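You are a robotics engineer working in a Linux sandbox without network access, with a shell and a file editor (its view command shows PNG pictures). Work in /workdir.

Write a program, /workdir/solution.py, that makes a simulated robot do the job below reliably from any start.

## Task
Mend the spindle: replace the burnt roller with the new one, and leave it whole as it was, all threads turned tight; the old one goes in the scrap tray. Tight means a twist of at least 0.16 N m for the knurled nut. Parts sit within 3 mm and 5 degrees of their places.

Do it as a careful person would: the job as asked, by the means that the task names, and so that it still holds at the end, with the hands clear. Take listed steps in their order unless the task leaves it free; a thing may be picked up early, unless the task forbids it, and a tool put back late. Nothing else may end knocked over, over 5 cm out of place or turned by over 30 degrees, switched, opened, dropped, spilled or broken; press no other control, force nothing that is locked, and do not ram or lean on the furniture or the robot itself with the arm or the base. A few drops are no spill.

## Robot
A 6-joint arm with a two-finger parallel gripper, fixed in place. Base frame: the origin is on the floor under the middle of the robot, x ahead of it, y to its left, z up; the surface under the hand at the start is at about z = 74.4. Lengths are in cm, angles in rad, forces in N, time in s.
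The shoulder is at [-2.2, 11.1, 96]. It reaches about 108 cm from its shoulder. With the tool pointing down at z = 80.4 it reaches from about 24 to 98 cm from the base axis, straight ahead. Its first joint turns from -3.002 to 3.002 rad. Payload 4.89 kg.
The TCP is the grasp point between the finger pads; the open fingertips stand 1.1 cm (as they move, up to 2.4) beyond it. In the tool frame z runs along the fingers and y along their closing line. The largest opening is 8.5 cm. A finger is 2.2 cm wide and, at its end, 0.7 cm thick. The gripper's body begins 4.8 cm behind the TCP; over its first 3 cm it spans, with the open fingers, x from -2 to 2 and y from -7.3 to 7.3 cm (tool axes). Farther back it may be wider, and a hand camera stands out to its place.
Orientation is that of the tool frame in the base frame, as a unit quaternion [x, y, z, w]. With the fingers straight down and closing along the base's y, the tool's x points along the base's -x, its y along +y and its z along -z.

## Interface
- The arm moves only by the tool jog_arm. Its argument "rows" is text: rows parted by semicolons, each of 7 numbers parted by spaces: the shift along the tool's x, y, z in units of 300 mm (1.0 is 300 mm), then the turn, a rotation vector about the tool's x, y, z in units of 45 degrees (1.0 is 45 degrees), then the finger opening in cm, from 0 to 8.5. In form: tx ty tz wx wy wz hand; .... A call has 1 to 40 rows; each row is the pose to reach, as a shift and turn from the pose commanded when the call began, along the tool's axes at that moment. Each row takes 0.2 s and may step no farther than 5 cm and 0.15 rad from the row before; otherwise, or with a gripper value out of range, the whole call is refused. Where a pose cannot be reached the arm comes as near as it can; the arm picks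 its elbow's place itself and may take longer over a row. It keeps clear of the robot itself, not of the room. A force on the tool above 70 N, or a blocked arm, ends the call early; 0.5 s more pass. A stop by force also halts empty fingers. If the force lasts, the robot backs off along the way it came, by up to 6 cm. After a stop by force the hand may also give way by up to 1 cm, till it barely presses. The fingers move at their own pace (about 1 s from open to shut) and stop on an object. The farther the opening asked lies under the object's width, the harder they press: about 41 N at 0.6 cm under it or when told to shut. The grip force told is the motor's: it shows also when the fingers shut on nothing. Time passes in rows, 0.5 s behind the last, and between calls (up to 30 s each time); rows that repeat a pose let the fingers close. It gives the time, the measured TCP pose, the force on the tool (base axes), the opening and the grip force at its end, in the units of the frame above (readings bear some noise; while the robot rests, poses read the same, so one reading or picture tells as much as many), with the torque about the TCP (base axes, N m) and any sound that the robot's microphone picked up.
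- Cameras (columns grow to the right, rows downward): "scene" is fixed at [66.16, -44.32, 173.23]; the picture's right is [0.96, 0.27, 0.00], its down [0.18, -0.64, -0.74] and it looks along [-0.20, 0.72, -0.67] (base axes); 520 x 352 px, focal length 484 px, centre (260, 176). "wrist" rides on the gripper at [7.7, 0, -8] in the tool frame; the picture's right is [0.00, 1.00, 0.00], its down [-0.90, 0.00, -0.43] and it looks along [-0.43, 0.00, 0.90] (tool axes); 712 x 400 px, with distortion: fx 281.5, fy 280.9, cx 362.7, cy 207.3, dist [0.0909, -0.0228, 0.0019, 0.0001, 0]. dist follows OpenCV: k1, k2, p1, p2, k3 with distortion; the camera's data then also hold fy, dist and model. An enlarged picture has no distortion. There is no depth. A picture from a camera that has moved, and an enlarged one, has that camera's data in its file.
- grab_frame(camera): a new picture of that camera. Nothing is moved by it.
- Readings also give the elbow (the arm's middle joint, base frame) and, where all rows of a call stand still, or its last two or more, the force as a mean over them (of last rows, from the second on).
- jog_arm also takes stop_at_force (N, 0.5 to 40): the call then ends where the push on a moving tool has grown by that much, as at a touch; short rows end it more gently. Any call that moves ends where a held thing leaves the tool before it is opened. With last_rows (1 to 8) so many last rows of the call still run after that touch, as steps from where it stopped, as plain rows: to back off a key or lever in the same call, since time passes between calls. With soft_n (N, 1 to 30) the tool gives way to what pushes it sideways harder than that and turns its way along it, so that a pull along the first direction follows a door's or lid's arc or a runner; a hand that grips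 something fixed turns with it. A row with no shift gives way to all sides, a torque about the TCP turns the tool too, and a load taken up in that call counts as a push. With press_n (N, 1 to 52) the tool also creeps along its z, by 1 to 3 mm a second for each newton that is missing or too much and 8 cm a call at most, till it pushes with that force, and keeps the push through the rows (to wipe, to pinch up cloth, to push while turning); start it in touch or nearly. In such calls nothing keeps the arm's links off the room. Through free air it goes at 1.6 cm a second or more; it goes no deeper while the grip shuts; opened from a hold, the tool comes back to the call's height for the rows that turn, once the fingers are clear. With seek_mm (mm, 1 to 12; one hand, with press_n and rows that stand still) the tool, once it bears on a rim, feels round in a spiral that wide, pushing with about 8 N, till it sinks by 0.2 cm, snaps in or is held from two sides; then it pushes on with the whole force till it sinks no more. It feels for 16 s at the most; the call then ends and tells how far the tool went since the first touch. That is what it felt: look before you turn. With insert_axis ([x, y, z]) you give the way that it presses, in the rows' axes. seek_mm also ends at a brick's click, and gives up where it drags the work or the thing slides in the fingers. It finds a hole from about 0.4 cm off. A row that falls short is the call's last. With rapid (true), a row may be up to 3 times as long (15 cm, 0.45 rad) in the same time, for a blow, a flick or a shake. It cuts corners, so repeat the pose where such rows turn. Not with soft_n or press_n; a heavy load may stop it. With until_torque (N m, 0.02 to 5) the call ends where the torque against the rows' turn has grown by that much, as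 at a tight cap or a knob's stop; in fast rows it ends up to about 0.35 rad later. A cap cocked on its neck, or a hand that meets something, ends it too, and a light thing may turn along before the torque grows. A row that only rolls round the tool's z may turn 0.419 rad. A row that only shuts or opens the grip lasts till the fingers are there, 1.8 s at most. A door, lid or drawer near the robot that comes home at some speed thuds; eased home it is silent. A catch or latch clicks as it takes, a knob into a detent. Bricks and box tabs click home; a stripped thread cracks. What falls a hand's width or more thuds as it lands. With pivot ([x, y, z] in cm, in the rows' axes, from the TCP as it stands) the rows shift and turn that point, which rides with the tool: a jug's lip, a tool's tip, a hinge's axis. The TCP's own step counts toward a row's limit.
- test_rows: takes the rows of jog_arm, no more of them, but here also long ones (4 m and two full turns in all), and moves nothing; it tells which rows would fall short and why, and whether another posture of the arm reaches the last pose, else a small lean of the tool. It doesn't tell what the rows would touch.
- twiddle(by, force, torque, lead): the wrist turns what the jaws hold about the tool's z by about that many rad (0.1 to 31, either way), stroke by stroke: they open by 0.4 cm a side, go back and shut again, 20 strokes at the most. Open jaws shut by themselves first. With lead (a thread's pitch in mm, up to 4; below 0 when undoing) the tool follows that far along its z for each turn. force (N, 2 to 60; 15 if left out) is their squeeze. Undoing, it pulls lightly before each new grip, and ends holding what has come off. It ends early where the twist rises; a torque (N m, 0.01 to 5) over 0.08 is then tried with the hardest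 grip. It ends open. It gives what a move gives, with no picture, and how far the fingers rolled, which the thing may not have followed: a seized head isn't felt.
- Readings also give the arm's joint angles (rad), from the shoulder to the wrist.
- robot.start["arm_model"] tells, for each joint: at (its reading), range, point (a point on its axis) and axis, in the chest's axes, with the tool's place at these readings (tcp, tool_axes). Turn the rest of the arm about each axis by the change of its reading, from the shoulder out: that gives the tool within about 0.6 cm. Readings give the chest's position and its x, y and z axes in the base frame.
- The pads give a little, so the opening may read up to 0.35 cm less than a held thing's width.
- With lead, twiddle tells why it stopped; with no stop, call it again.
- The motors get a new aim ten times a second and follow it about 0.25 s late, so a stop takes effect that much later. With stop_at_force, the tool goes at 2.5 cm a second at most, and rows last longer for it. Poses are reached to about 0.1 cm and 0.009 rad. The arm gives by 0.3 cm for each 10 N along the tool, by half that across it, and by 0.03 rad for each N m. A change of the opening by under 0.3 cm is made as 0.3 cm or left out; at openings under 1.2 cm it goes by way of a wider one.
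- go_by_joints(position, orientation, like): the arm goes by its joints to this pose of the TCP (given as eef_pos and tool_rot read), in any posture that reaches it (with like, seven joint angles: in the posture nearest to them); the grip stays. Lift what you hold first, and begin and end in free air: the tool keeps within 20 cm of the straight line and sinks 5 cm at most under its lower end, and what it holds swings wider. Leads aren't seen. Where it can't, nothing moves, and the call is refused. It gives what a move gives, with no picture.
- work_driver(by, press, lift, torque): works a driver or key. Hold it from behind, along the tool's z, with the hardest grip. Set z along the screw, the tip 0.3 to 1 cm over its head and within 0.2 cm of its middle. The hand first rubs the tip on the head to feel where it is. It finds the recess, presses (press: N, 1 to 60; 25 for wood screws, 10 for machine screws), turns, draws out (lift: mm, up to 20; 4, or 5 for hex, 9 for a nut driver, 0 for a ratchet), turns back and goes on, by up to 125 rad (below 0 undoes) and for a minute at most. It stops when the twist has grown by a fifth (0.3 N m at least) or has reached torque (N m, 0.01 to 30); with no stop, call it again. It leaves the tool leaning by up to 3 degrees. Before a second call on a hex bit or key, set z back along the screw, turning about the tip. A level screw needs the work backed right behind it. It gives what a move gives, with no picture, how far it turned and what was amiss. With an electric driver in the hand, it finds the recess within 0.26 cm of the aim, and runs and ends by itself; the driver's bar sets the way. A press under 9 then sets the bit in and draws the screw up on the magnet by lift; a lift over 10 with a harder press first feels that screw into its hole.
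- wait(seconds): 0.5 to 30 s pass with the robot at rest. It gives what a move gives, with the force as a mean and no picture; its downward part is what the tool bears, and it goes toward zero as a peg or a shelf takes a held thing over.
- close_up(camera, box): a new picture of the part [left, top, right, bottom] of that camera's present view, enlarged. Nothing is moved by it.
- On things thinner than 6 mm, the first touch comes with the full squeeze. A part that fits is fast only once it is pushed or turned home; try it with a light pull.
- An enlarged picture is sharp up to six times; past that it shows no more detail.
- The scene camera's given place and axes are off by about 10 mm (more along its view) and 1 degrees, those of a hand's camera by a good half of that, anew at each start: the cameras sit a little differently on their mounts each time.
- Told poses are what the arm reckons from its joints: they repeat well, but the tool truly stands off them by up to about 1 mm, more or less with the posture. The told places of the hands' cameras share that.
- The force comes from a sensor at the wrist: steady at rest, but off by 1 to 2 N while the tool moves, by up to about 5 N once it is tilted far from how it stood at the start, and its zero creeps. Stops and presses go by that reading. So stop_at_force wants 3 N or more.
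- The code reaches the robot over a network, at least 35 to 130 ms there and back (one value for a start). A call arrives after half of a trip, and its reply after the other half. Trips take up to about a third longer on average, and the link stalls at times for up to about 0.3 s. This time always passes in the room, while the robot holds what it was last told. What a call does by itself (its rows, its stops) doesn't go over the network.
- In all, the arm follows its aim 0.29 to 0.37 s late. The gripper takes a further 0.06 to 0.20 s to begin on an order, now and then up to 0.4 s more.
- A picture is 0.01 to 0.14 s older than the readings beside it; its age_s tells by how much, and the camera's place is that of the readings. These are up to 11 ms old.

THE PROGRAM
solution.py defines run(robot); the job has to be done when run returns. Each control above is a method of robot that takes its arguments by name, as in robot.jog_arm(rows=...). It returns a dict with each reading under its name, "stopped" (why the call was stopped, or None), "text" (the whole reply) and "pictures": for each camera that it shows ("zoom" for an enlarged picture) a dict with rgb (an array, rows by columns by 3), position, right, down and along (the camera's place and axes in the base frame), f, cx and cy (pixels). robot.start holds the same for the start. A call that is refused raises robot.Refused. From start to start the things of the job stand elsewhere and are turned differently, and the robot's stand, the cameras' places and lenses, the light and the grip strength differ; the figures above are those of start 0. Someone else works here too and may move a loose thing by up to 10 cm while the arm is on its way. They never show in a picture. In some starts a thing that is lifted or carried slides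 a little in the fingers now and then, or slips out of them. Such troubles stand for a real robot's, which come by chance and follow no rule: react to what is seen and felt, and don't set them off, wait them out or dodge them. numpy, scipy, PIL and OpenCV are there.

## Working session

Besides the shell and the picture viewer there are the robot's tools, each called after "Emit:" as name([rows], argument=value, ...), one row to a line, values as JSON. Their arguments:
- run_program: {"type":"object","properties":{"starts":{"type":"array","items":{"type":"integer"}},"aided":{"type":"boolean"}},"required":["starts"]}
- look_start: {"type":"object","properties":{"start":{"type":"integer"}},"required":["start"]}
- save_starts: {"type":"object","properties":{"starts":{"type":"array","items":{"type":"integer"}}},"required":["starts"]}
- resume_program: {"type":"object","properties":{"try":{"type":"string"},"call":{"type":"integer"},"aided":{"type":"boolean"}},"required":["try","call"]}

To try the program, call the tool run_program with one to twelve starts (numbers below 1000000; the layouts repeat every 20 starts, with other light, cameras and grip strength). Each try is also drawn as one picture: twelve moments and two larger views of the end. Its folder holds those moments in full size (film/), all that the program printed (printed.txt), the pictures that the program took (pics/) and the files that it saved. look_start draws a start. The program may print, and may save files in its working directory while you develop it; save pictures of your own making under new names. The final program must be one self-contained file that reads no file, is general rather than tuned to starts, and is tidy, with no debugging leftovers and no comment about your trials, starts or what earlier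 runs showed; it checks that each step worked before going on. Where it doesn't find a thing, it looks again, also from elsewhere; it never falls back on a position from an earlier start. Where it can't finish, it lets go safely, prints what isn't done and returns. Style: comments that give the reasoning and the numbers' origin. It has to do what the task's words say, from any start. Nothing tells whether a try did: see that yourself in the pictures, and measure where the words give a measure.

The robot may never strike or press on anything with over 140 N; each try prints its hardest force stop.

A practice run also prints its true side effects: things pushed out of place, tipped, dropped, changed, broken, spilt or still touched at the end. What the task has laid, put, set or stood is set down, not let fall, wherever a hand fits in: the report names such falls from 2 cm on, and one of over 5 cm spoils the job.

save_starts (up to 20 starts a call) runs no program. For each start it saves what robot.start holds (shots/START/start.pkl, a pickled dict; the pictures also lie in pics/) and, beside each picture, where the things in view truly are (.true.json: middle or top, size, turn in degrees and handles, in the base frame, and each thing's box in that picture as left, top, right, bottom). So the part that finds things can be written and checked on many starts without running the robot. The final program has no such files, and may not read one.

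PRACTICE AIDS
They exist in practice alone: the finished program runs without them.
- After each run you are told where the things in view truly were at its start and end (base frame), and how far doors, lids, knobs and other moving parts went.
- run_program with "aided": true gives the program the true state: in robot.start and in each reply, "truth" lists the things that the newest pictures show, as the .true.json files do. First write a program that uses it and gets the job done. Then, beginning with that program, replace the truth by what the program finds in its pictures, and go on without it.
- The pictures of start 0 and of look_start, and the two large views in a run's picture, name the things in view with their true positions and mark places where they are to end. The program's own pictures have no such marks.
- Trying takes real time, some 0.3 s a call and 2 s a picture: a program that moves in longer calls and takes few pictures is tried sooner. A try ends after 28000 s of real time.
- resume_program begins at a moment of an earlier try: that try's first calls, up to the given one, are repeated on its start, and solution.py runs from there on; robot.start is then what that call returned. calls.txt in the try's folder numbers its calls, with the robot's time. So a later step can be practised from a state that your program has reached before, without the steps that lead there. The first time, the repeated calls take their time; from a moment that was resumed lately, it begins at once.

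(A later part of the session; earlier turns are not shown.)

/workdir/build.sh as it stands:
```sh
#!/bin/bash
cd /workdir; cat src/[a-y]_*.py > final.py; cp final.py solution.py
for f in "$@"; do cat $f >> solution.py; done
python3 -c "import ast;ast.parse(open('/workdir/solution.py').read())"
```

```bash
cd /workdir && ./build.sh && python3 unused.py; awk 'length>120' solution.py; wc -l solution.py; cmp final.py solution.py && echo same; grep -n -i -E "truth|debug|open\(|imwrite|start [0-9]|trial|dev" solution.py | head -20
```

```text
def run
1477 solution.py
same
341:    def open(self, opening):
826:        arm.open(opening)
866:        self.arm.open(WIDEST)
874:        arm.open(2 * nut.radius + 2.5)
968:            self.arm.open(WIDEST)
1171:        self.arm.open(hold.gap)
1188:        arm.open(hold.gap)
1255:            arm.open(hold.width + 1.5)
1277:        self.arm.open(self.hold.gap)
1310:            arm.open(hold.gap)
1318:        arm.open(self.hold.width + 1.0)
1337:        self.arm.open(self.hold.width + 1.0)
1379:        arm.open(self.hold.width + 1.5)
1421:        self.arm.open(self.hold.width + 1.0)
1434:        arm.open(self.hold.width + 1.0)
1465:                arm.open(self.hold.width + 1.5)
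```

```bash
cd /workdir && sed -n 1,420p solution.py
```

```text
"""Mend the roller spindle: swap the burnt roller for the new one.

Plan: find the spindle, calibrate the hand camera on the bore of its nut, undo the nut,
set the parts down on the bench one by one, lay the burnt roller in the scrap tray, build
the stack up again on the new roller and tighten the nut by the wrist's torque reading.
Sideways places come from the hand camera, heights from touch, and each step is checked
by one of the two. Lengths are in cm, angles in rad, forces in N, torques in N m.
"""
from contextlib import suppress
from dataclasses import dataclass, replace
from functools import cached_property

import cv2
import numpy as np
from scipy.ndimage import gaussian_filter, map_coordinates, maximum_filter, uniform_filter1d
from scipy.optimize import least_squares
from scipy.spatial.transform import Rotation

UP = np.array([0.0, 0.0, 1.0])

# From the robot's description.
BENCH_GUESS = 74.4      # about 1 cm off; replaced by a touch before it matters
SHOULDER = np.array([6.0, 0.0, 96.0])   # where the first two joints' axes cross
UPPER_ARM, FOREARM = 42.5, 39.2
NEAREST = 32.0          # the arm doesn't reach within 24 of the base's axis; 8 more lets the hand lean
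PALM = 4.8              # the gripper's body begins this far behind the TCP
PAD_HALF = 1.1          # half a finger's width
WIDEST = 8.5
SQUEEZE = 0.8           # the jaws press with all their force from 0.6 under a thing's width on
WRIST_REACH = 2.85      # the last joint turns to 3.05 either way; 0.2 stays in hand
FELL_SHORT, LOST = 'out of reach', 'left the tool'      # words of its replies

# The spindle's full size, as measured on its parts. All of it comes some percent larger or smaller,
# except the 10 mm shaft, its M8 thread and the bores that fit them. The scale is gauged by touch.
PLATE = (5.0, 6.4, 1.2)     # half depth, half width, top
LUGS = (1.2, 8.5, 0.7)
HOUSING = (3.4, 3.4, 4.5)
SHAFT_RADIUS = 0.5
PITCH = 0.125               # M8 coarse
# The leaflet is an A3 board (42 x 29.7) whose top is 26.5 high, so it leans back by 27 degrees.
BOARD_WIDTH, BOARD_TOP, BOARD_DEPTH, BOARD_LEAN = 42.0, 26.5, 19.3, np.radians(27)
TRAY_RIM, TRAY_FLOOR = 3.0, 0.35

# TCP heights over the bench. At HOVER the fingertips clear the spindle, at SURVEY the leaflet.
HOVER, LOOK, SURVEY = 20.0, 26.0, 33.0
CLEARANCE = 1.8         # kept in passing: a part may slide 1 in the fingers, and the arm cuts corners

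TOUCH = 4.0             # twice what the force reading is off by while the tool moves
TIGHT = 0.25            # the 0.16 asked for, and half as much again for the reading's noise and drift
TRIES = 6               # for any one step


@dataclass(frozen=True)
class Part:
    """A ring of the stack, as it stands on the shaft."""
    name: str
    colour: str
    foot: float             # over the bench
    height: float
    radius: float           # of the top face, which is also where the fingers hold it
    bore: float = 0.585
    bush: float = 0.0       # radius of a bearing bush that shows in both faces
    base: float = 0.0       # radius of its lowest quarter, if that differs; then it has a right way up
    ribbed: bool = False    # whether a knurl stripes its flank
    lean: float = 0.0       # of the hand that holds it on the shaft

    def scaled(self, scale):
        lengths = ('foot', 'height', 'radius', 'bush', 'base')
        return replace(self, **{key: getattr(self, key) * scale for key in lengths})

    @property
    def widest(self):
        return max(self.radius, self.base)

    @property
    def has_disc(self):
        return self.base > self.radius

    @property
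    def drums(self):
        """Its cylinders, each as (radius, start, end), counted down from the top face."""
        if self.base:
            return [(self.radius, 0.0, 0.75 * self.height), (self.base, 0.75 * self.height, self.height)]
        return [(self.radius, 0.0, self.height)]

    def drop(self, axis):
        """How far its lowest point lies under the middle of its top face, when that faces along axis."""
        upness = np.clip(axis[..., 2], -1, 1)
        return np.max([depth * upness + radius * np.sqrt(1 - upness ** 2)
                       for radius, *depths in self.drums for depth in depths], 0)


# An upright hand would meet the shaft's end with its palm before the fingers had a fair hold of a
# roller. At 25 degrees the shaft passes 3.2 beside the palm's middle, and the palm ends at 2.
PARTS = (
    Part('knurled nut', 'metal', 12.6, 1.8, 1.68, bore=0.49, base=1.05, ribbed=True),
    Part('toothed pulley', 'black', 11.0, 1.6, 1.92),
    Part('brass spacer', 'brass', 9.4, 1.6, 1.1),
    Part('guide flange', 'metal', 7.8, 1.6, 1.4, base=2.7),
    Part('burnt roller', 'brown', 5.0, 2.8, 2.5, bush=1.1, lean=0.44),
    Part('new roller', 'red', 5.0, 2.8, 2.5, bush=1.1, lean=0.44),
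)
NUT, BURNT = PARTS[0].name, PARTS[4].name

# Generous ranges of (lightness, red over green, green over blue) for each material, see View.colours.
# They only tell look-alikes apart: a part is found by its outline.
COLOURS = {
    'metal': ((-0.7, 3.0), (-0.2, 0.2), (-0.2, 0.25)),
    'black': ((-3.0, -0.15), (-0.2, 0.2), (-0.2, 0.25)),
    'brass': ((-3.0, 3.0), (-0.1, 0.5), (0.25, 3.0)),
    'brown': ((-3.0, 0.4), (0.15, 0.55), (-0.1, 0.5)),
    'red': ((-3.0, 3.0), (0.55, 3.0), (-0.3, 0.9)),
}
GRAIN = 0.04            # a slope of View.tone, from cell to cell, that the cameras' grain stays under


class Unfinished(Exception):
    """A step can't be done."""


class OutOfReach(Unfinished):
    """The arm has fallen short of a pose."""


class Dropped(Exception):
    """The part has left the fingers."""


def at(place, z):
    return np.array([place[0], place[1], z], float)


def heading(yaw):
    return np.array([np.cos(yaw), np.sin(yaw), 0.0])


def nearest_angle(angle, to):
    return to + (angle - to + np.pi) % (2 * np.pi) - np.pi


def unit(vectors):
    return vectors / (np.linalg.norm(vectors, axis=-1, keepdims=True) + 1e-12)


def apart(a, b):
    """Distance as seen from above."""
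    return np.linalg.norm(np.asarray(a)[..., :2] - np.asarray(b)[..., :2], axis=-1)


def level_grid(centre, half, step):
    """A level square of points round centre: rows run along y, columns along x."""
    ticks = np.arange(-round(half / step), round(half / step) + 1) * step
    x, y = np.meshgrid(ticks, ticks)
    return centre + np.stack([x, y, np.zeros_like(x)], -1)


def rectangle(centre, yaw, half_length, half_width, count=1):
    """Points along a level rectangle's outline, count to a side."""
    signs = np.array([(1, 1), (-1, 1), (-1, -1), (1, -1)])
    corners = centre + signs @ np.array([half_length * heading(yaw), half_width * heading(yaw + np.pi / 2)])
    return np.linspace(corners, np.roll(corners, -1, 0), count, endpoint=False).reshape(-1, 3)


def within(place, centre, yaw, half_length, half_width):
    along, across, _ = abs(Rotation.from_euler('z', -yaw).apply(place - centre))
    return along < half_length and across < half_width


def circle(count):
    angles = np.arange(count) * 2 * np.pi / count
    return np.stack([np.cos(angles), np.sin(angles), np.zeros(count)], -1)


# ---------------------------------------------------------------------------- the arm

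def fingertip(opening):
    """How far the tips stand beyond the TCP. They swing on 5.7 cm links: 1.1 open, 2.4 shut."""
    def reach(width):
        return np.sqrt(5.7 ** 2 - (width / 2 - 0.5) ** 2)
    return 1.1 + 1.3 * (reach(opening) - reach(WIDEST)) / (5.7 - reach(WIDEST))


def attitude(yaw, lean=0.0):
    """Fingers down, the hand camera looking toward heading(yaw). A lean above 0 raises the camera's side."""
    return Rotation.from_euler('ZY', [yaw, np.pi + lean])


def spread(poses, step):
    """The way through these poses (x, y, z, yaw, lean), at most step cm and 0.14 rad to a row."""
    legs = []
    for start, end in zip(np.array(poses), np.array(poses)[1:]):
        count = 1 + int(max(np.linalg.norm((end - start)[:3]) / step, np.linalg.norm((end - start)[3:]) / 0.14))
        legs.append(np.linspace(start, end, count + 1)[1:])
    return np.concatenate(legs)


def rows_for(step):
    """How many of jog_arm's rows, of 5 cm and 0.15 rad at most, a step (shift, rotation vector) takes."""
    return max(np.linalg.norm(step[:3]) / 4.9, np.linalg.norm(step[3:]) / 0.149)


def wrist_joints(place, turn):
    """The three joints of the wrist, and a point on the forearm. By the arm's model the last joint lies
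    24.2 up the tool, in a plane that passes 13.4 off the shoulder's axis; the next is 10 toward the robot,
    and the forearm ends 12.7 to the right of that."""
    last = place - turn.apply([0, 0, 24.2])
    x, y, _ = last - SHOULDER
    bearing = np.arctan2(y, x) - np.arcsin(min(13.4 / np.hypot(x, y), 1))
    left = heading(bearing + np.pi / 2)
    middle = last + 10 * unit(np.cross(left, turn.apply(UP)))
    return np.array([last, middle, middle - 12.7 * left, middle - 12.7 * left - 11 * heading(bearing) + 4 * UP])


def beyond_reach(place, turn):
    """1 if a pose is too far from the robot, -1 if it is too near, else 0. Of the arm's length, 0.7 stays
    in hand. Leaning back by more than 0.2, the upper arm may meet the robot's body."""
    way = wrist_joints(place, turn)[2] - SHOULDER
    span = np.linalg.norm(way)
    if span > UPPER_ARM + FOREARM - 0.7:
        return 1
    at_shoulder = np.arccos(min((UPPER_ARM ** 2 + span ** 2 - FOREARM ** 2) / (2 * UPPER_ARM * span), 1))
    return -1 if at_shoulder - np.arccos(way[2] / span) > 0.2 else 0


def room_for_hand(points, floor, place, turn, opening):
    """The least distance of the hand and wrist, at this pose, from the points and from the floor
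    (which the pads may touch). Below 0 they clash."""
    tip, jaw = fingertip(opening), opening / 2
    boxes = np.array([
        [(-PAD_HALF, -jaw - 0.8, tip - 1.5), (PAD_HALF, jaw + 0.8, tip)],       # tips
        [(-PAD_HALF, -jaw - 1.5, tip - 4), (PAD_HALF, jaw + 1.5, tip - 1.5)],   # pads
        [(-2.0, -jaw - 3.1, -7.8), (2.0, jaw + 3.1, tip - 4)],                  # finger links
        [(-2.0, -6.4, -7.8), (2.0, 6.4, -PALM)],                                # knuckles
        [(-5.0, -6.4, -24.0), (5.0, 6.4, -7.8)],                                # body
        [(0.0, -2.5, -12.5), (9.7, 2.5, -7.1)],                                 # camera, which is tilted
        [(0.0, -2.5, -12.5), (11.2, 2.5, -9.3)],
    ])
    local = turn.inv().apply(points - place)[:, None]
    outside = np.maximum(boxes[:, 0] - local, local - boxes[:, 1])
    from_boxes = np.linalg.norm(np.maximum(outside, 0), axis=-1) + np.minimum(outside.max(-1), 0)
    boxes_high = place[2] + (boxes[2:] * turn.inv().apply(UP)).min(1).sum(1)
    balls = wrist_joints(place, turn)
    from_balls = np.r_[np.linalg.norm(points[:, None] - balls, axis=-1).min(0), balls[:, 2] - floor] - 7.0
    return min(from_boxes.min(), boxes_high.min() - floor, from_balls.min())


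class Arm:
    """Moves in base coordinates, on top of jog_arm's rows, which count from the commanded pose."""

    def __init__(self, robot):
        self.robot = robot
        self.opening, self.lean, self.holding = WIDEST, 0.0, False
        self.read(robot.start)
        self.aim_here()

    def read(self, reply):
        self.place = np.array(reply['eef_pos'], float)
        self.turn = Rotation.from_quat(reply['tool_rot'])
        self.twist = reply['wrist_torque'][2]
        self.width = reply['grip_width']
        self.joints = reply['joint angles']

    def aim_here(self):
        """The robot doesn't tell its commanded pose, so that is reckoned along from here."""
        self.aim, self.aim_turn = self.place, self.turn
        side = self.turn.apply([0, 1, 0])
        # The yaw isn't wrapped, so that it also tells how far the wrist is wound up.
        self.yaw = nearest_angle(np.arctan2(-side[0], side[1]), self.joints[0] - self.joints[-1])

    @property
    def pose(self):
        return np.r_[self.aim, self.yaw, self.lean]

    def trim(self):
        """In free air, draws the reckoning toward the reading. Only part way: friction scatters that by 0.05."""
        self.aim = self.aim + 0.4 * (self.place - self.aim)
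        self.aim_turn = self.aim_turn * Rotation.from_rotvec(0.2 * (self.aim_turn.inv() * self.turn).as_rotvec())

    def rows(self, steps):
        """Steps (shift, rotation vector) in the tool's axes, as jog_arm's text."""
        scaled = np.array(steps) / np.repeat([30, np.pi / 4], 3)
        return ';'.join(' '.join(f'{value:.6f}' for value in (*row, self.opening)) for row in scaled)

    def step_to(self, pose):
        back = self.aim_turn.inv()
        return np.r_[back.apply(pose[:3] - self.aim), (back * attitude(*pose[3:])).as_rotvec()]

    def reaches(self, place, yaw, lean):
        text = self.robot.test_rows(rows=self.rows([self.step_to(np.r_[place, yaw, lean])]))['text']
        return 'fall short' not in text

    def jog(self, steps, **options):
        """Runs such steps, one to a row. Returns why they were stopped, or None."""
        reply = self.robot.jog_arm(rows=self.rows(steps), **options)
        self.read(reply)
        stopped = reply['stopped'] or (FELL_SHORT if FELL_SHORT in reply['text'] else None)
        way = self.aim_turn.apply(steps[-1][:3])
        if not stopped:
            self.aim, self.aim_turn = self.aim + way, self.aim_turn * Rotation.from_rotvec(steps[-1][3:])
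        elif "row's line" in stopped:
            self.aim = self.aim + unit(way) * ((self.place - self.aim) @ unit(way))
        else:
            self.aim_here()
        # A held part keeps the jaws SQUEEZE wider than asked, less what the pads give.
        if self.holding and (self.width < self.opening + 0.2 or LOST in (stopped or '')):
            self.holding = False
            raise Dropped()
        return stopped

    def follow(self, way, guard=None):
        """Goes through poses, one to a row. With guard, it stops at that push and returns True."""
        # A call takes 40 rows, and a rotation vector serves for less than half a turn.
        for leg in np.array_split(way, 1 + int(max(len(way) / 31, np.ptp(way[:, 3:], axis=0).sum() / 2.5))):
            self.yaw, self.lean = leg[-1, 3:]
            steps = [self.step_to(pose) for pose in leg]
            # After a stop, the first pose may be farther off than one row goes.
            steps[:1] = np.linspace(0, steps[0], 2 + int(rows_for(steps[0])))[1:]
            stopped = self.jog(steps, **({'stop_at_force': guard} if guard else {}))
            if stopped and LOST in stopped:     # it had only clung to the open fingers
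                return self.follow(way[np.argmin([rows_for(self.step_to(pose)) for pose in way]):], guard)
            if stopped and not guard:
                raise (OutOfReach if stopped == FELL_SHORT else Unfinished)(f'a move ended early ({stopped})')
            if stopped:
                return True
        return False

    def move(self, place, step=4.0, rest=0, guard=None):
        """Goes straight to a place, step cm a row, and stands still there for so many rows."""
        goal = np.r_[place, self.yaw, self.lean]
        return self.follow(spread([self.pose] + [goal] * (1 + rest), step), guard)

    def rise(self, by, **how):
        return self.move(self.aim + by * UP, **how)

    def spin(self, by, pitch=0.0, rate=0.4, **options):
        """Rolls the upright hand, anticlockwise from above, along a right-hand thread of that pitch."""
        self.yaw += by
        angles = np.linspace(0, -by, 2 + int(abs(by) / rate))[1:]
        return self.jog(np.outer(angles, [0, 0, pitch / (2 * np.pi), 0, 0, 1]), **options)

    def open(self, opening):
        self.holding = False
        if min(opening, WIDEST) != self.opening:
            self.opening = min(opening, WIDEST)
            self.jog(np.zeros((1, 6)))

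    def close_on(self, width):
        """Grips, and tells whether the jaws met something of about that width."""
        self.opening = width - SQUEEZE
        self.jog(np.zeros((2, 6)))
        self.holding = abs(self.width - width) < 0.4
        return self.holding


# ---------------------------------------------------------------------------- pictures

class View:
    """A picture with its camera's place. fix shifts and turns that camera along its own axes.
    grey is the bench's colour; if it isn't given, the bench is taken to fill most of the picture."""

    def __init__(self, picture, fix=np.zeros(6), grey=None):
        self.picture = picture
        self.grey = np.median(picture['rgb'][::4, ::4], axis=(0, 1)) if grey is None else grey
        told = np.array([picture['right'], picture['down'], picture['along']], float)
        self.eye = picture['position'] + fix[:3] @ told
        self.axes = Rotation.from_rotvec(fix[3:]).as_matrix().T @ told
        self.focal = np.array([picture['f'], picture.get('fy', picture['f'])])
        self.middle = np.array([picture['cx'], picture['cy']]) - 0.5    # arrays count from a pixel's middle
        self.size = np.array(picture['rgb'].shape[1::-1])

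    def project(self, points):
        local = (points - self.eye) @ self.axes.T
        x, y = (local[..., i] / np.maximum(local[..., 2], 0.1) for i in (0, 1))
        if self.picture.get('dist') is not None:
            k1, k2, p1, p2, k3 = self.picture['dist']
            r2 = np.minimum(x * x + y * y, 3.0)     # past the picture's corners the polynomial folds back
            gain = 1 + r2 * (k1 + r2 * (k2 + r2 * k3))
            x, y = (x * gain + 2 * p1 * x * y + p2 * (r2 + 2 * x * x),
                    y * gain + 2 * p2 * x * y + p1 * (r2 + 2 * y * y))
        return np.stack([x, y], -1) * self.focal + self.middle

    def hit(self, pixels, z):
        """Where the rays of an undistorted picture's pixels meet the height z."""
        rays = np.c_[(np.atleast_2d(pixels) - self.middle) / self.focal, np.ones(len(np.atleast_2d(pixels)))]
        return self.slide(self.eye + rays @ self.axes, z)

    def slide(self, points, z):
        """The points, moved along their lines of sight to the height z."""
        rays = points - self.eye
        return self.eye + rays * (z - self.eye[2]) / rays[..., 2:]

    def shows(self, points):
        pixels = self.project(points)
        return ((pixels >= 0) & (pixels <= self.size - 1)).all(-1)

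    def flatten(self, image, grid):
        """The image as seen from straight above, for whatever lies at the grid's height."""
        middle = grid[len(grid) // 2, len(grid) // 2]
        pixels_a_cell = self.focal[0] * apart(grid[0, 0], grid[0, 1]) / np.linalg.norm(middle - self.eye)
        image = cv2.GaussianBlur(image, (0, 0), max(0.7, 0.5 * pixels_a_cell))
        return cv2.remap(image, self.project(grid).astype(np.float32), None, cv2.INTER_LINEAR,
                         borderMode=cv2.BORDER_REPLICATE)

    @cached_property
    def tone(self):
        """The square root makes the grain about equally strong in dark and light places."""
        return np.sqrt(self.picture['rgb'].astype(np.float32) + 4)

    @cached_property
    def colours(self):
        """Lightness, red over green, green over blue: as logarithms, against the grey bench.
        That takes out the exposure and the colour cast."""
        logs = np.log((self.picture['rgb'] + np.float32(8)) / np.float32(self.grey + 8))
        return np.dstack([logs.mean(-1), logs[..., 0] - logs[..., 1], logs[..., 1] - logs[..., 2]])

    def edges(self, grid):
        """Edge normals as complex numbers with doubled angles, so that it's all one which side is the
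        lighter. Their length nears 1 at any crisp edge, however faint: metal may be as grey as the bench."""
        flat = cv2.GaussianBlur(self.flatten(self.tone, grid), (0, 0), 0.6)
        slope = (cv2.Sobel(flat, -1, 1, 0) + 1j * cv2.Sobel(flat, -1, 0, 1)) / 8
```

```bash
cd /workdir && sed -n 420,800p solution.py
```

```text
        slope = (cv2.Sobel(flat, -1, 1, 0) + 1j * cv2.Sobel(flat, -1, 0, 1)) / 8
        steep = np.linalg.norm(slope, axis=-1)
        crisp = np.maximum(steep - cv2.GaussianBlur(steep, (0, 0), 1.5), 0)    # soft shadows drop out
        return np.exp(1j * np.angle((slope ** 2).sum(-1))) * crisp ** 2 / (crisp ** 2 + GRAIN ** 2) * self.shows(grid)


def peaks(scores, floor, gap, most):
    """Indices of the highest local peaks over floor."""
    found = np.argwhere((scores > floor) & (scores == maximum_filter(scores, gap)))
    return sorted(map(tuple, found), key=lambda index: -scores[index])[:most]


def circle_match(edges, radius):
    """For each cell, the share of a circle round it (radius in cells) that has an edge along it."""
    ticks = np.arange(-int(radius) - 2, int(radius) + 3)
    offsets = ticks + 1j * ticks[:, None]
    band = np.maximum(0, 1 - abs(abs(offsets) - radius))
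    kernel = band * np.exp(2j * np.angle(offsets)) / band.sum()
    return sum(cv2.filter2D(np.float32(half(edges)), -1, half(kernel).copy(), borderType=cv2.BORDER_CONSTANT)
               for half in (np.real, np.imag))


def outline_match(view, part, around, reach, step):
    """How well an upright part fits the picture, for each place of its top face within reach of around."""
    grid = level_grid(around, reach + part.widest + 2 * step, step)
    edges = view.edges(grid)
    scores = [circle_match(edges, radius / step) for radius in (part.bore, part.radius, part.bush) if radius]
    if part.has_disc:
        scores.append(circle_match(view.edges(grid - part.drums[1][1] * UP), part.base / step))
    # All the parts have a bore, so that alone mustn't count for much: hence a product.
    scores = np.maximum(scores, 0)
    return grid, np.sqrt(scores[0] * scores[1:].mean(0)) * (apart(grid, around) <= reach)


def coloured_like(part, colours):
    low, high = np.transpose(COLOURS[part.colour])
    return ((colours > low) & (colours < high)).all(-1)


def has_colour(view, part, points, share):
    columns, rows = np.clip(view.project(points).round().astype(int), 0, view.size - 1).T
    return coloured_like(part, view.colours[rows, columns]).mean() > share


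def spot_upright(view, part, around, reach):
    """Likely places of an upright part's top face in a whole picture, as (score, place)."""
    grid, scores = outline_match(view, part, around, reach, 0.12)
    outer, depth, _ = max(part.drums)
    inner = part.radius if part.has_disc else max(part.bush, part.bore)
    face = circle(24) * np.linspace(inner + 0.2, outer - 0.2, 3)[:, None, None] - depth * UP
    return [(scores[index], grid[index]) for index in peaks(scores, 0.5, 15, 12)
            if has_colour(view, part, grid[index] + face, 0.7)]


def contour(part, tops, axes, eye):
    """Short strokes along the edges of a part that show from eye, for many poses at once:
    their starts and their ends, each as poses x strokes x 3."""
    tops, axes = tops[:, None], axes[:, None]
    sight = unit(eye - tops)
    facing = (axes * sight).sum(-1, keepdims=True)
    side = unit(np.cross(axes, sight))
    angles = np.linspace(0, 2 * np.pi, 33)[:, None]
    spokes = np.cos(angles) * side + np.sin(angles) * np.cross(side, axes)      # the first half is toward the eye
    lines = [tops - np.where(facing > 0, 0, part.height) * axes + radius * spokes
             for radius in (part.bore, part.bush) if radius]
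    for radius, start, end in part.drums:
        near, far = (tops - np.where(facing > 0, *ends) * axes for ends in ((start, end), (end, start)))
        flank = near + np.linspace(0, 1, 6)[:, None] * (far - near)
        # Seen from above, a hub's far rim is lost against the disc, which has the same shade.
        merged = (radius < part.widest) & (abs(facing) > 0.7)
        lines += [near + radius * spokes[:, :17], np.where(merged, near, near + radius * spokes[:, 16:]),
                  far + radius * spokes[:, :17], flank + radius * side, flank - radius * side]
        if part.ribbed and radius == part.radius:               # the ribs show where they catch the light from above
            ribs = np.where(abs(axes[..., 2:]) < 0.7, flank[:, 1:-1], near)
            lines += [ribs + radius * spokes[:, [index]] for index in range(3, 14)]
    starts = np.concatenate([line[:, :-1] for line in lines], 1)
    ends = np.concatenate([line[:, 1:] for line in lines], 1)
    # A stroke shrinks to nothing if its line of sight, between a drum's two faces, comes within its radius.
    depth = ((tops - starts) * axes).sum(-1, keepdims=True)
    outward, slant = starts - tops + depth * axes, sight - facing * axes
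    nearest = -(outward * slant).sum(-1, keepdims=True) / (1.0001 - facing ** 2)
    for radius, start, end in part.drums:
        first, last = np.sort([(depth - face) / (facing + 1e-9) for face in (start + 0.02, end - 0.02)], 0)
        passing = outward + np.clip(nearest, np.maximum(first, 0), last) * slant
        ends = np.where((last > 0) & (np.linalg.norm(passing, axis=-1, keepdims=True) < radius - 0.05), starts, ends)
    return starts, ends


class EdgeMap:
    """A picture's edges round a place, for matching a part that may lie any way up."""
    STEP = 0.12

    def __init__(self, view, part, around):
        self.view, self.part = view, part
        self.grid = level_grid(around, part.widest + 4, self.STEP)
        self.edges = view.edges(self.grid)

    def strokes(self, tops, axes):
        """The contour's strokes: their cells (rows, columns), and their normals times their lengths."""
        starts, ends = ((self.view.slide(points, self.grid[0, 0, 2]) - self.grid[0, 0]) @ [1, 1j, 0]
                        for points in contour(self.part, tops, axes, self.view.eye))
        middles = (starts + ends) / 2 / self.STEP
        return np.array([middles.imag, middles.real]), -np.exp(2j * np.angle(ends - starts)) * abs(ends - starts)

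    def scores(self, tops, axes):
        """The length of contour that has an edge along it, less a fifth of all: chance gives as much."""
        cells, normals = self.strokes(tops, axes)
        return ((map_coordinates(self.edges, cells, order=1) * normals.conj()).real - 0.2 * abs(normals)).sum(1)

    def likeness(self, top, axis):
        """The share of the contour that shows, in the direction where that is least; 0 if the colour is wrong.
        The straight edges of other things may give a good score, but not in all directions."""
        part, middle = self.part, top - axis * self.part.height / 2
        body = middle + 0.8 * (contour(part, top[None], axis[None], self.view.eye)[0] - middle)
        cells, normals = self.strokes(top[None], axis[None])
        fits = (map_coordinates(self.edges, cells, order=1) * normals.conj()).real
        shares = np.maximum(np.cos(np.angle(normals) - np.arange(8)[:, None] * np.pi / 4), 0.1) ** 2
        return min((fits * shares).sum(1) / (abs(normals) * shares).sum(1)) * has_colour(self.view, part, body, 0.35)

    def guesses(self, floor):
        """For axes about 15 degrees apart, the place on the floor where the part fits best: tops, axes."""
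        tilts = np.radians(np.arange(0, 181 if self.part.base else 91, 15))
        axes = np.concatenate([circle(max(1, round(24 * np.sin(tilt)))) * np.sin(tilt) + np.cos(tilt) * UP
                               for tilt in tilts])
        middle = len(self.grid) // 2
        tops = self.grid[middle, middle] + axes * self.part.height / 2
        tops[:, 2] = floor + self.part.drop(axes)
        cells, normals = self.strokes(tops, axes)
        spectrum = np.fft.fft2(self.edges, (128, 128))
        shifts = np.arange(-20, 21)     # 2.4 cm either way
        for top, (rows, columns), weights in zip(tops, cells.round().astype(int).swapaxes(0, 1) % 128, normals):
            kernel = np.zeros((128, 128), complex)
            np.add.at(kernel, (rows, columns), weights)
            match = np.fft.ifft2(spectrum * np.fft.fft2(kernel).conj()).real[np.ix_(shifts, shifts)]
            top[:2] += shifts[list(np.unravel_index(match.argmax(), match.shape)[::-1])] * self.STEP
        return tops, axes


def spot_fallen(view, part, around, ruled_out):
    """Likely places, in a whole picture, of a part that may lie any way up; the best first."""
    step = 0.15
    grid = level_grid(around + part.height * UP, 30, step)
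    near_colour = cv2.dilate(np.uint8(coloured_like(part, view.flatten(view.colours, grid))), np.ones((5, 5)))
    edges = view.edges(grid) * near_colour * (view.project(grid)[..., 1] < 0.64 * view.size[1])     # not the fingers
    # Edges of all directions close together mark a small thing; along a straight edge the two terms cancel.
    blur = 0.8 * part.widest / step
    busy = gaussian_filter(abs(edges), blur) - abs(gaussian_filter(edges, blur))
    places = [grid[index] for index in peaks(busy, 0.03, 13, 60) if not ruled_out(grid[index])]
    found = []
    for place in places[:12]:
        edge_map = EdgeMap(view, part, place)
        tops, axes = edge_map.guesses(around[2])
        scores = edge_map.scores(tops, axes)
        likeness, index = max((edge_map.likeness(tops[index], axes[index]), index) for index in np.argsort(-scores)[:8])
        if likeness > 0.1:      # a lenient test: fit_pose has the last word
            found.append((likeness * scores[index], tops[index] - axes[index] * part.height / 2))
    return [middle for _, middle in sorted(found, key=lambda match: -match[0])]


def fit_pose(views, part, around, floor):
    """The pose that suits close-ups from several sides best: its likeness, the top face's middle, the axis."""
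    maps = [EdgeMap(view, part, around) for view in views]
    random = np.random.default_rng(0)

    def scores(tops, axes):     # a part seldom comes to rest aslant
        aslant = (abs(axes[:, 2]) > 0.01) & (abs(axes[:, 2]) < 0.999)
        return np.mean([edge_map.scores(tops, axes) for edge_map in maps], 0) * np.where(aslant, 0.8, 1)

    def refine(top, axis):
        freedom = np.array([1, 1, abs(axis[2]) > 0.01]) * (abs(axis[2]) < 0.999)    # what stands or lies stays so
        for reach in np.geomspace(0.15, 0.02, 10):
            noise = reach * random.normal(size=(2, 50, 3))
            tops, axes = top + noise[0], unit(axis + freedom * noise[1])
            best = np.argsort(-scores(tops, axes))[:5]
            top, axis = tops[best].mean(0), unit(axes[best].mean(0))
        return scores(top[None], axis[None])[0], top, axis

    # The first view leaves the height open, as the part may rest on something. The others settle it.
    tops, axes = maps[0].guesses(floor)
    lifted = np.array([views[0].slide(tops, tops[:, 2:] + lift) for lift in np.arange(0, 5, 0.4)])
    table = np.array([scores(tops, axes) for tops in lifted])
    fits = [refine(lifted[table[:, index].argmax(), index], axes[index]) for index in np.argsort(-table.max(0))[:5]]
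    if part.base:   # the other way up, with its wider drum in the same place
        fits += [refine(top - sum(max(part.drums)[1:]) * axis, -axis) for _, top, axis in fits]
    _, top, axis = max(fits, key=lambda fit: fit[0])
    return np.mean([edge_map.likeness(top, axis) for edge_map in maps]), top, axis


def measure_bore(view, part, around, reach):
    """The middle of a part's bore in a close-up, to about 0.01, and the pixels of its rim; or None."""
    grid, scores = outline_match(view, part, around, reach, 0.1)
    if scores.max() < 0.3:
        return None
    centre, radius, spokes = grid.reshape(-1, 3)[scores.argmax()], part.bore, circle(72)
    for span in (0.12, 0.05):   # the steepest step along each spoke, then again nearer to the fitted circle
        pixels = view.project(centre + spokes[:, None] * (radius + np.linspace(-span, span, 61))[:, None])
        tones = np.dstack([map_coordinates(plane, [pixels[..., 1], pixels[..., 0]], prefilter=False)
                           for plane in cv2.split(cv2.GaussianBlur(view.tone, (0, 0), 1.0))])
        rim = pixels[np.arange(72), np.linalg.norm(np.gradient(tones, axis=1), axis=-1).argmax(1)]
        points = view.hit(rim, around[2])
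        fit = least_squares(lambda x: apart(points, x) - x[2], [*centre[:2], radius], loss='cauchy', f_scale=0.005)
        centre, radius = at(fit.x, around[2]), fit.x[2]
    on_circle = abs(fit.fun) < 0.02
    return (centre, rim[on_circle]) if on_circle.mean() > 0.6 and abs(radius - part.bore) < 0.09 else None


def draw_spindle(view, foot, yaw, scale):
    """The whole spindle as this camera would see it, in labels: 1 bench round it, 2 dark, 3 the painted
    housing, 0 anything. Returns the drawing and its top left corner in the picture."""
    def block(size, margin=0.0):
        depth, width, top = np.multiply(size, scale)
        corners = rectangle(foot, yaw, depth + margin, width + margin)
        return np.r_[corners + (top > 2) * PLATE[2] * UP, corners + top * UP]

    def drum(part):
        rim = foot + circle(12) * part.widest * scale
        return np.r_[rim + part.foot * scale * UP, rim + (part.foot + part.height) * scale * UP]

    solids = [(1, block(PLATE, 2.0)), (0, block(LUGS)), (2, block(PLATE)), (3, block(HOUSING))]
    solids += [(2 * (part.colour == 'black'), drum(part)) for part in PARTS[4::-1]]
    outlines = [view.project(points) for _, points in solids]
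    corner = np.floor(np.concatenate(outlines).min(0)).astype(int)
    drawing = np.zeros(np.ceil(np.concatenate(outlines).max(0) - corner).astype(int)[::-1] + 1, np.uint8)
    for (label, _), outline in zip(solids, outlines):
        cv2.fillConvexPoly(drawing, cv2.convexHull(np.int32((outline - corner) * 16)), label, shift=4)
    return drawing, corner


def find_spindle(view, bench, around=None):
    """The spindle's foot and the yaw of its plate's short axis, away from the robot; or None.

    Each blue or green patch is tried as the housing. The leaflet's drawings of it fail: they
    lack the size and the perspective of the real one."""
    light, red, yellow = cv2.split(cv2.GaussianBlur(view.colours, (0, 0), 0.8))
    painted = np.clip((-red - yellow / 2 - 0.1) / 0.2, 0, 1)
    _, _, stats, middles = cv2.connectedComponentsWithStats(np.uint8(painted > 0.6))
    patches = middles[1 + np.argsort(-stats[1:, cv2.CC_STAT_AREA])[:12]]
    feet = [at(point, bench) for point in view.hit(patches, bench + 3)]
    best, found = 0.6, None
    for foot in feet:
        if not 25 < apart(foot, UP) < 100 or (around is not None and apart(foot, around) > 10):
            continue
        surround = view.flatten(light, level_grid(foot, 12, 1.0))
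        dark = np.clip((np.median(surround) - light - 0.1) / 0.3, 0, 1)
        layers = [(1 - dark) * (1 - painted), dark * (1 - painted), painted]
        slack = int(5 * view.focal[0] / np.linalg.norm(foot - view.eye))    # 5 cm, in pixels
        for yaw in np.arctan2(foot[1], foot[0]) + np.radians(np.arange(-90, 90, 5)):
            drawing, corner = draw_spindle(view, foot, yaw, 0.96)
            size = np.array(drawing.shape[::-1]) + 2 * slack
            scores = 1.0
            for label, layer in enumerate(layers, 1):
                mask = np.float32(drawing == label)
                patch = cv2.getRectSubPix(layer, size.tolist(), (corner - slack + (size - 1) / 2).tolist())
                scores = scores * cv2.matchTemplate(patch, mask / (mask.sum() + 1), cv2.TM_CCORR)
            _, score, _, shift = cv2.minMaxLoc(np.cbrt(scores))
            if score > best:
                pixel = view.project(foot) + shift - slack
                fit = least_squares(lambda x: view.project(at(x, bench)) - pixel, foot[:2])
                best, found = score, (at(fit.x, bench), yaw)
    return found


def find_board(view, foot, yaw):
    """The middle of the leaflet's lower edge and the yaw that it leans toward; or None.
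    It is the nearest long straight edge behind the spindle."""
    step, lines = 0.25, []
    grid = level_grid(foot + 15 * heading(yaw), 50, step)
    edges = view.edges(grid)
    behind, along = np.arange(8, 32, step), np.arange(-45, 45, step)
    for angle in yaw + np.radians(np.arange(-30, 30, 0.5)):
        points = foot + behind[:, None, None] * heading(angle) + along[:, None] * heading(angle + np.pi / 2)
        cells = np.float32((points - grid[0, 0])[..., :2] / step)
        fit = cv2.remap(np.float32((edges * np.exp(-2j * angle)).real), cells, None, cv2.INTER_LINEAR)
        fit = uniform_filter1d(fit, int(BOARD_WIDTH / step), axis=1, mode='constant')
        # A centimetre nearer counts as much as 3 percent more of the edge.
        merit = np.where(fit > 0.5, fit - 0.03 * behind[:, None], -np.inf)
        lines.append((merit.max(), points.reshape(-1, 3)[merit.argmax()], angle))
    merit, middle, angle = max(lines, key=lambda line: line[0])
    return (middle, angle) if np.isfinite(merit) else None


def find_tray(view, around):
    """The yellow tray's rim as (middle, yaw, half length, half width); or None."""
    step = 0.25
    grid = level_grid(around + TRAY_RIM * UP, 50, step)
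    colours = view.flatten(view.colours, grid)
    yellow = (colours[..., 2] > 0.3) & (colours[..., 2] > 2 * colours[..., 1]) & view.shows(grid)
    # The opening takes off anything as narrow as the brass spacer.
    yellow = cv2.morphologyEx(np.uint8(yellow), cv2.MORPH_OPEN, cv2.getStructuringElement(cv2.MORPH_ELLIPSE, (11, 11)))
    patches, _ = cv2.findContours(yellow, cv2.RETR_EXTERNAL, cv2.CHAIN_APPROX_SIMPLE)
    patch = max(patches, key=cv2.contourArea, default=None)
    if patch is None or cv2.contourArea(patch) * step ** 2 < 50:    # a quarter of the tray
        return None
    middle, size, angle = cv2.minAreaRect(patch)
    return grid[0, 0] + at(middle, 0) * step, np.radians(angle), size[0] * step / 2, size[1] * step / 2


def bare_bench(view, around):
    """A grid on the bench, and each point's distance from the nearest thing, edge or unseen place."""
    step = 0.25
    grid = level_grid(around, 35, step)
    colours = view.flatten(view.colours, grid)
    bare = (abs(view.edges(grid)) < 0.8) & (abs(colours) < (0.6, 0.2, 0.2)).all(-1) & view.shows(grid)
    bare &= view.project(grid)[..., 1] < view.middle[1] + 15    # the hand and its load fill the lower half
    return grid, cv2.distanceTransform(cv2.medianBlur(np.uint8(bare), 3), cv2.DIST_L2, 5) * step


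class HandCamera:
    """Takes the hand camera's pictures, corrected for how it really sits on its mount."""

    def __init__(self, robot, arm):
        self.robot, self.arm = robot, arm
        self.first = View(robot.start['pictures']['wrist'])
        self.offset = arm.turn.inv().apply(self.first.eye - arm.place)
        self.axes = arm.turn.inv().apply(self.first.axes)
        self.fix, self.grey = np.zeros(6), None

    def frame(self):
        return View(self.robot.grab_frame(camera='wrist')['pictures']['wrist'], self.fix, self.grey)

    def close_up(self, point, radius):
        pose = dict(zip(('right', 'down', 'along'), self.arm.turn.apply(self.axes)),
                    position=self.arm.place + self.arm.turn.apply(self.offset))
        pixels = View({**self.first.picture, **pose}, self.fix).project(point + circle(12) * radius)
        box = np.r_[np.clip(pixels.min(0), 0, self.first.size - 40), np.clip(pixels.max(0), 40, self.first.size)]
        reply = self.robot.close_up(camera='wrist', box=box.astype(int).tolist())
        return View(reply['pictures']['zoom'], self.fix, self.grey)

    def calibrate(self, sightings, top):
        """Finds the mount's error that makes all sightings (picture, rim pixels) of a bore at the height
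        of top agree. Returns the bore's middle and how far the worst sighting then lies from it."""
        def circles(fix):
            fits = []
            for picture, rim in sightings:
                points = View(picture, fix).hit(rim, top[2])[:, :2]
                x, y, rest = np.linalg.lstsq(np.c_[2 * points, np.ones(len(rim))], (points ** 2).sum(1), rcond=None)[0]
                fits.append((x, y, np.sqrt(rest + x * x + y * y)))
            return np.array(fits)

        def misfit(fix):    # each term over what is to be expected of it; the mount's is from its description
            fits = circles(fix)
            return np.r_[((fits - fits.mean(0)) / (0.02, 0.02, 0.006)).ravel(), fix[:3] / 0.6, fix[3:] / 0.01]

        self.fix = least_squares(misfit, self.fix, x_scale=[1, 1, 1, 0.02, 0.02, 0.02]).x
        fits = circles(self.fix)
        return at(fits.mean(0), top[2]), apart(fits, fits.mean(0)).max()


# ---------------------------------------------------------------------------- the work place

class Bench:
    """What is known of the work place, and the ways to look at it and to get about over it."""

    def __init__(self, robot):
        self.robot = robot
        self.arm = Arm(robot)
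        self.camera = HandCamera(robot, self.arm)
        self.z, self.scale = BENCH_GUESS, 1.0
        self.axis = self.yaw = None     # the spindle's foot, and the way from the robot across it
        self.board = self.tray = None
        self.parts = PARTS
        self.loose = {}                 # for each part that lies about, where its top face was last seen

    def travel(self, place, yaw=None, lean=0.0, height=HOVER, hold=None):
        """Goes straight up, and then across to that height over place; higher where things are in the way.
        With a hold, it keeps as low as they allow, so that the part couldn't fall far."""
        arm, yaw = self.arm, self.yaw if yaw is None else yaw
        start, end = at(arm.aim, max(arm.aim[2], self.z + HOVER)), at(place, self.z + height)
        # Far leans are for the two ends only: on the way they would swing the wrist about.
        first, last = np.clip([arm.lean, lean], 0, 0.5)
        way = spread([(*start, arm.yaw, arm.lean), (*start, arm.yaw, first), (*end, yaw, last), (*end, yaw, lean)], 2.5)
        points = self.obstacles(but=hold and hold.part)
        for pose in way:
            turn = attitude(*pose[3:])
            if hold:
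                pose[2] = hold.lowest(pose[:3], turn, points, self.z)
            while len(points) and room_for_hand(points, self.z, pose[:3], turn, arm.opening) < CLEARANCE:
                pose[2] += 0.5
        rows = np.arange(len(way))
        way[:, 2] = (way[:, 2] - 3 * abs(rows - rows[:, None])).max(1)      # no more than 3 up or down in a row
        for pose in way:    # high up, the arm reaches neither as far nor as near as on the bench
```

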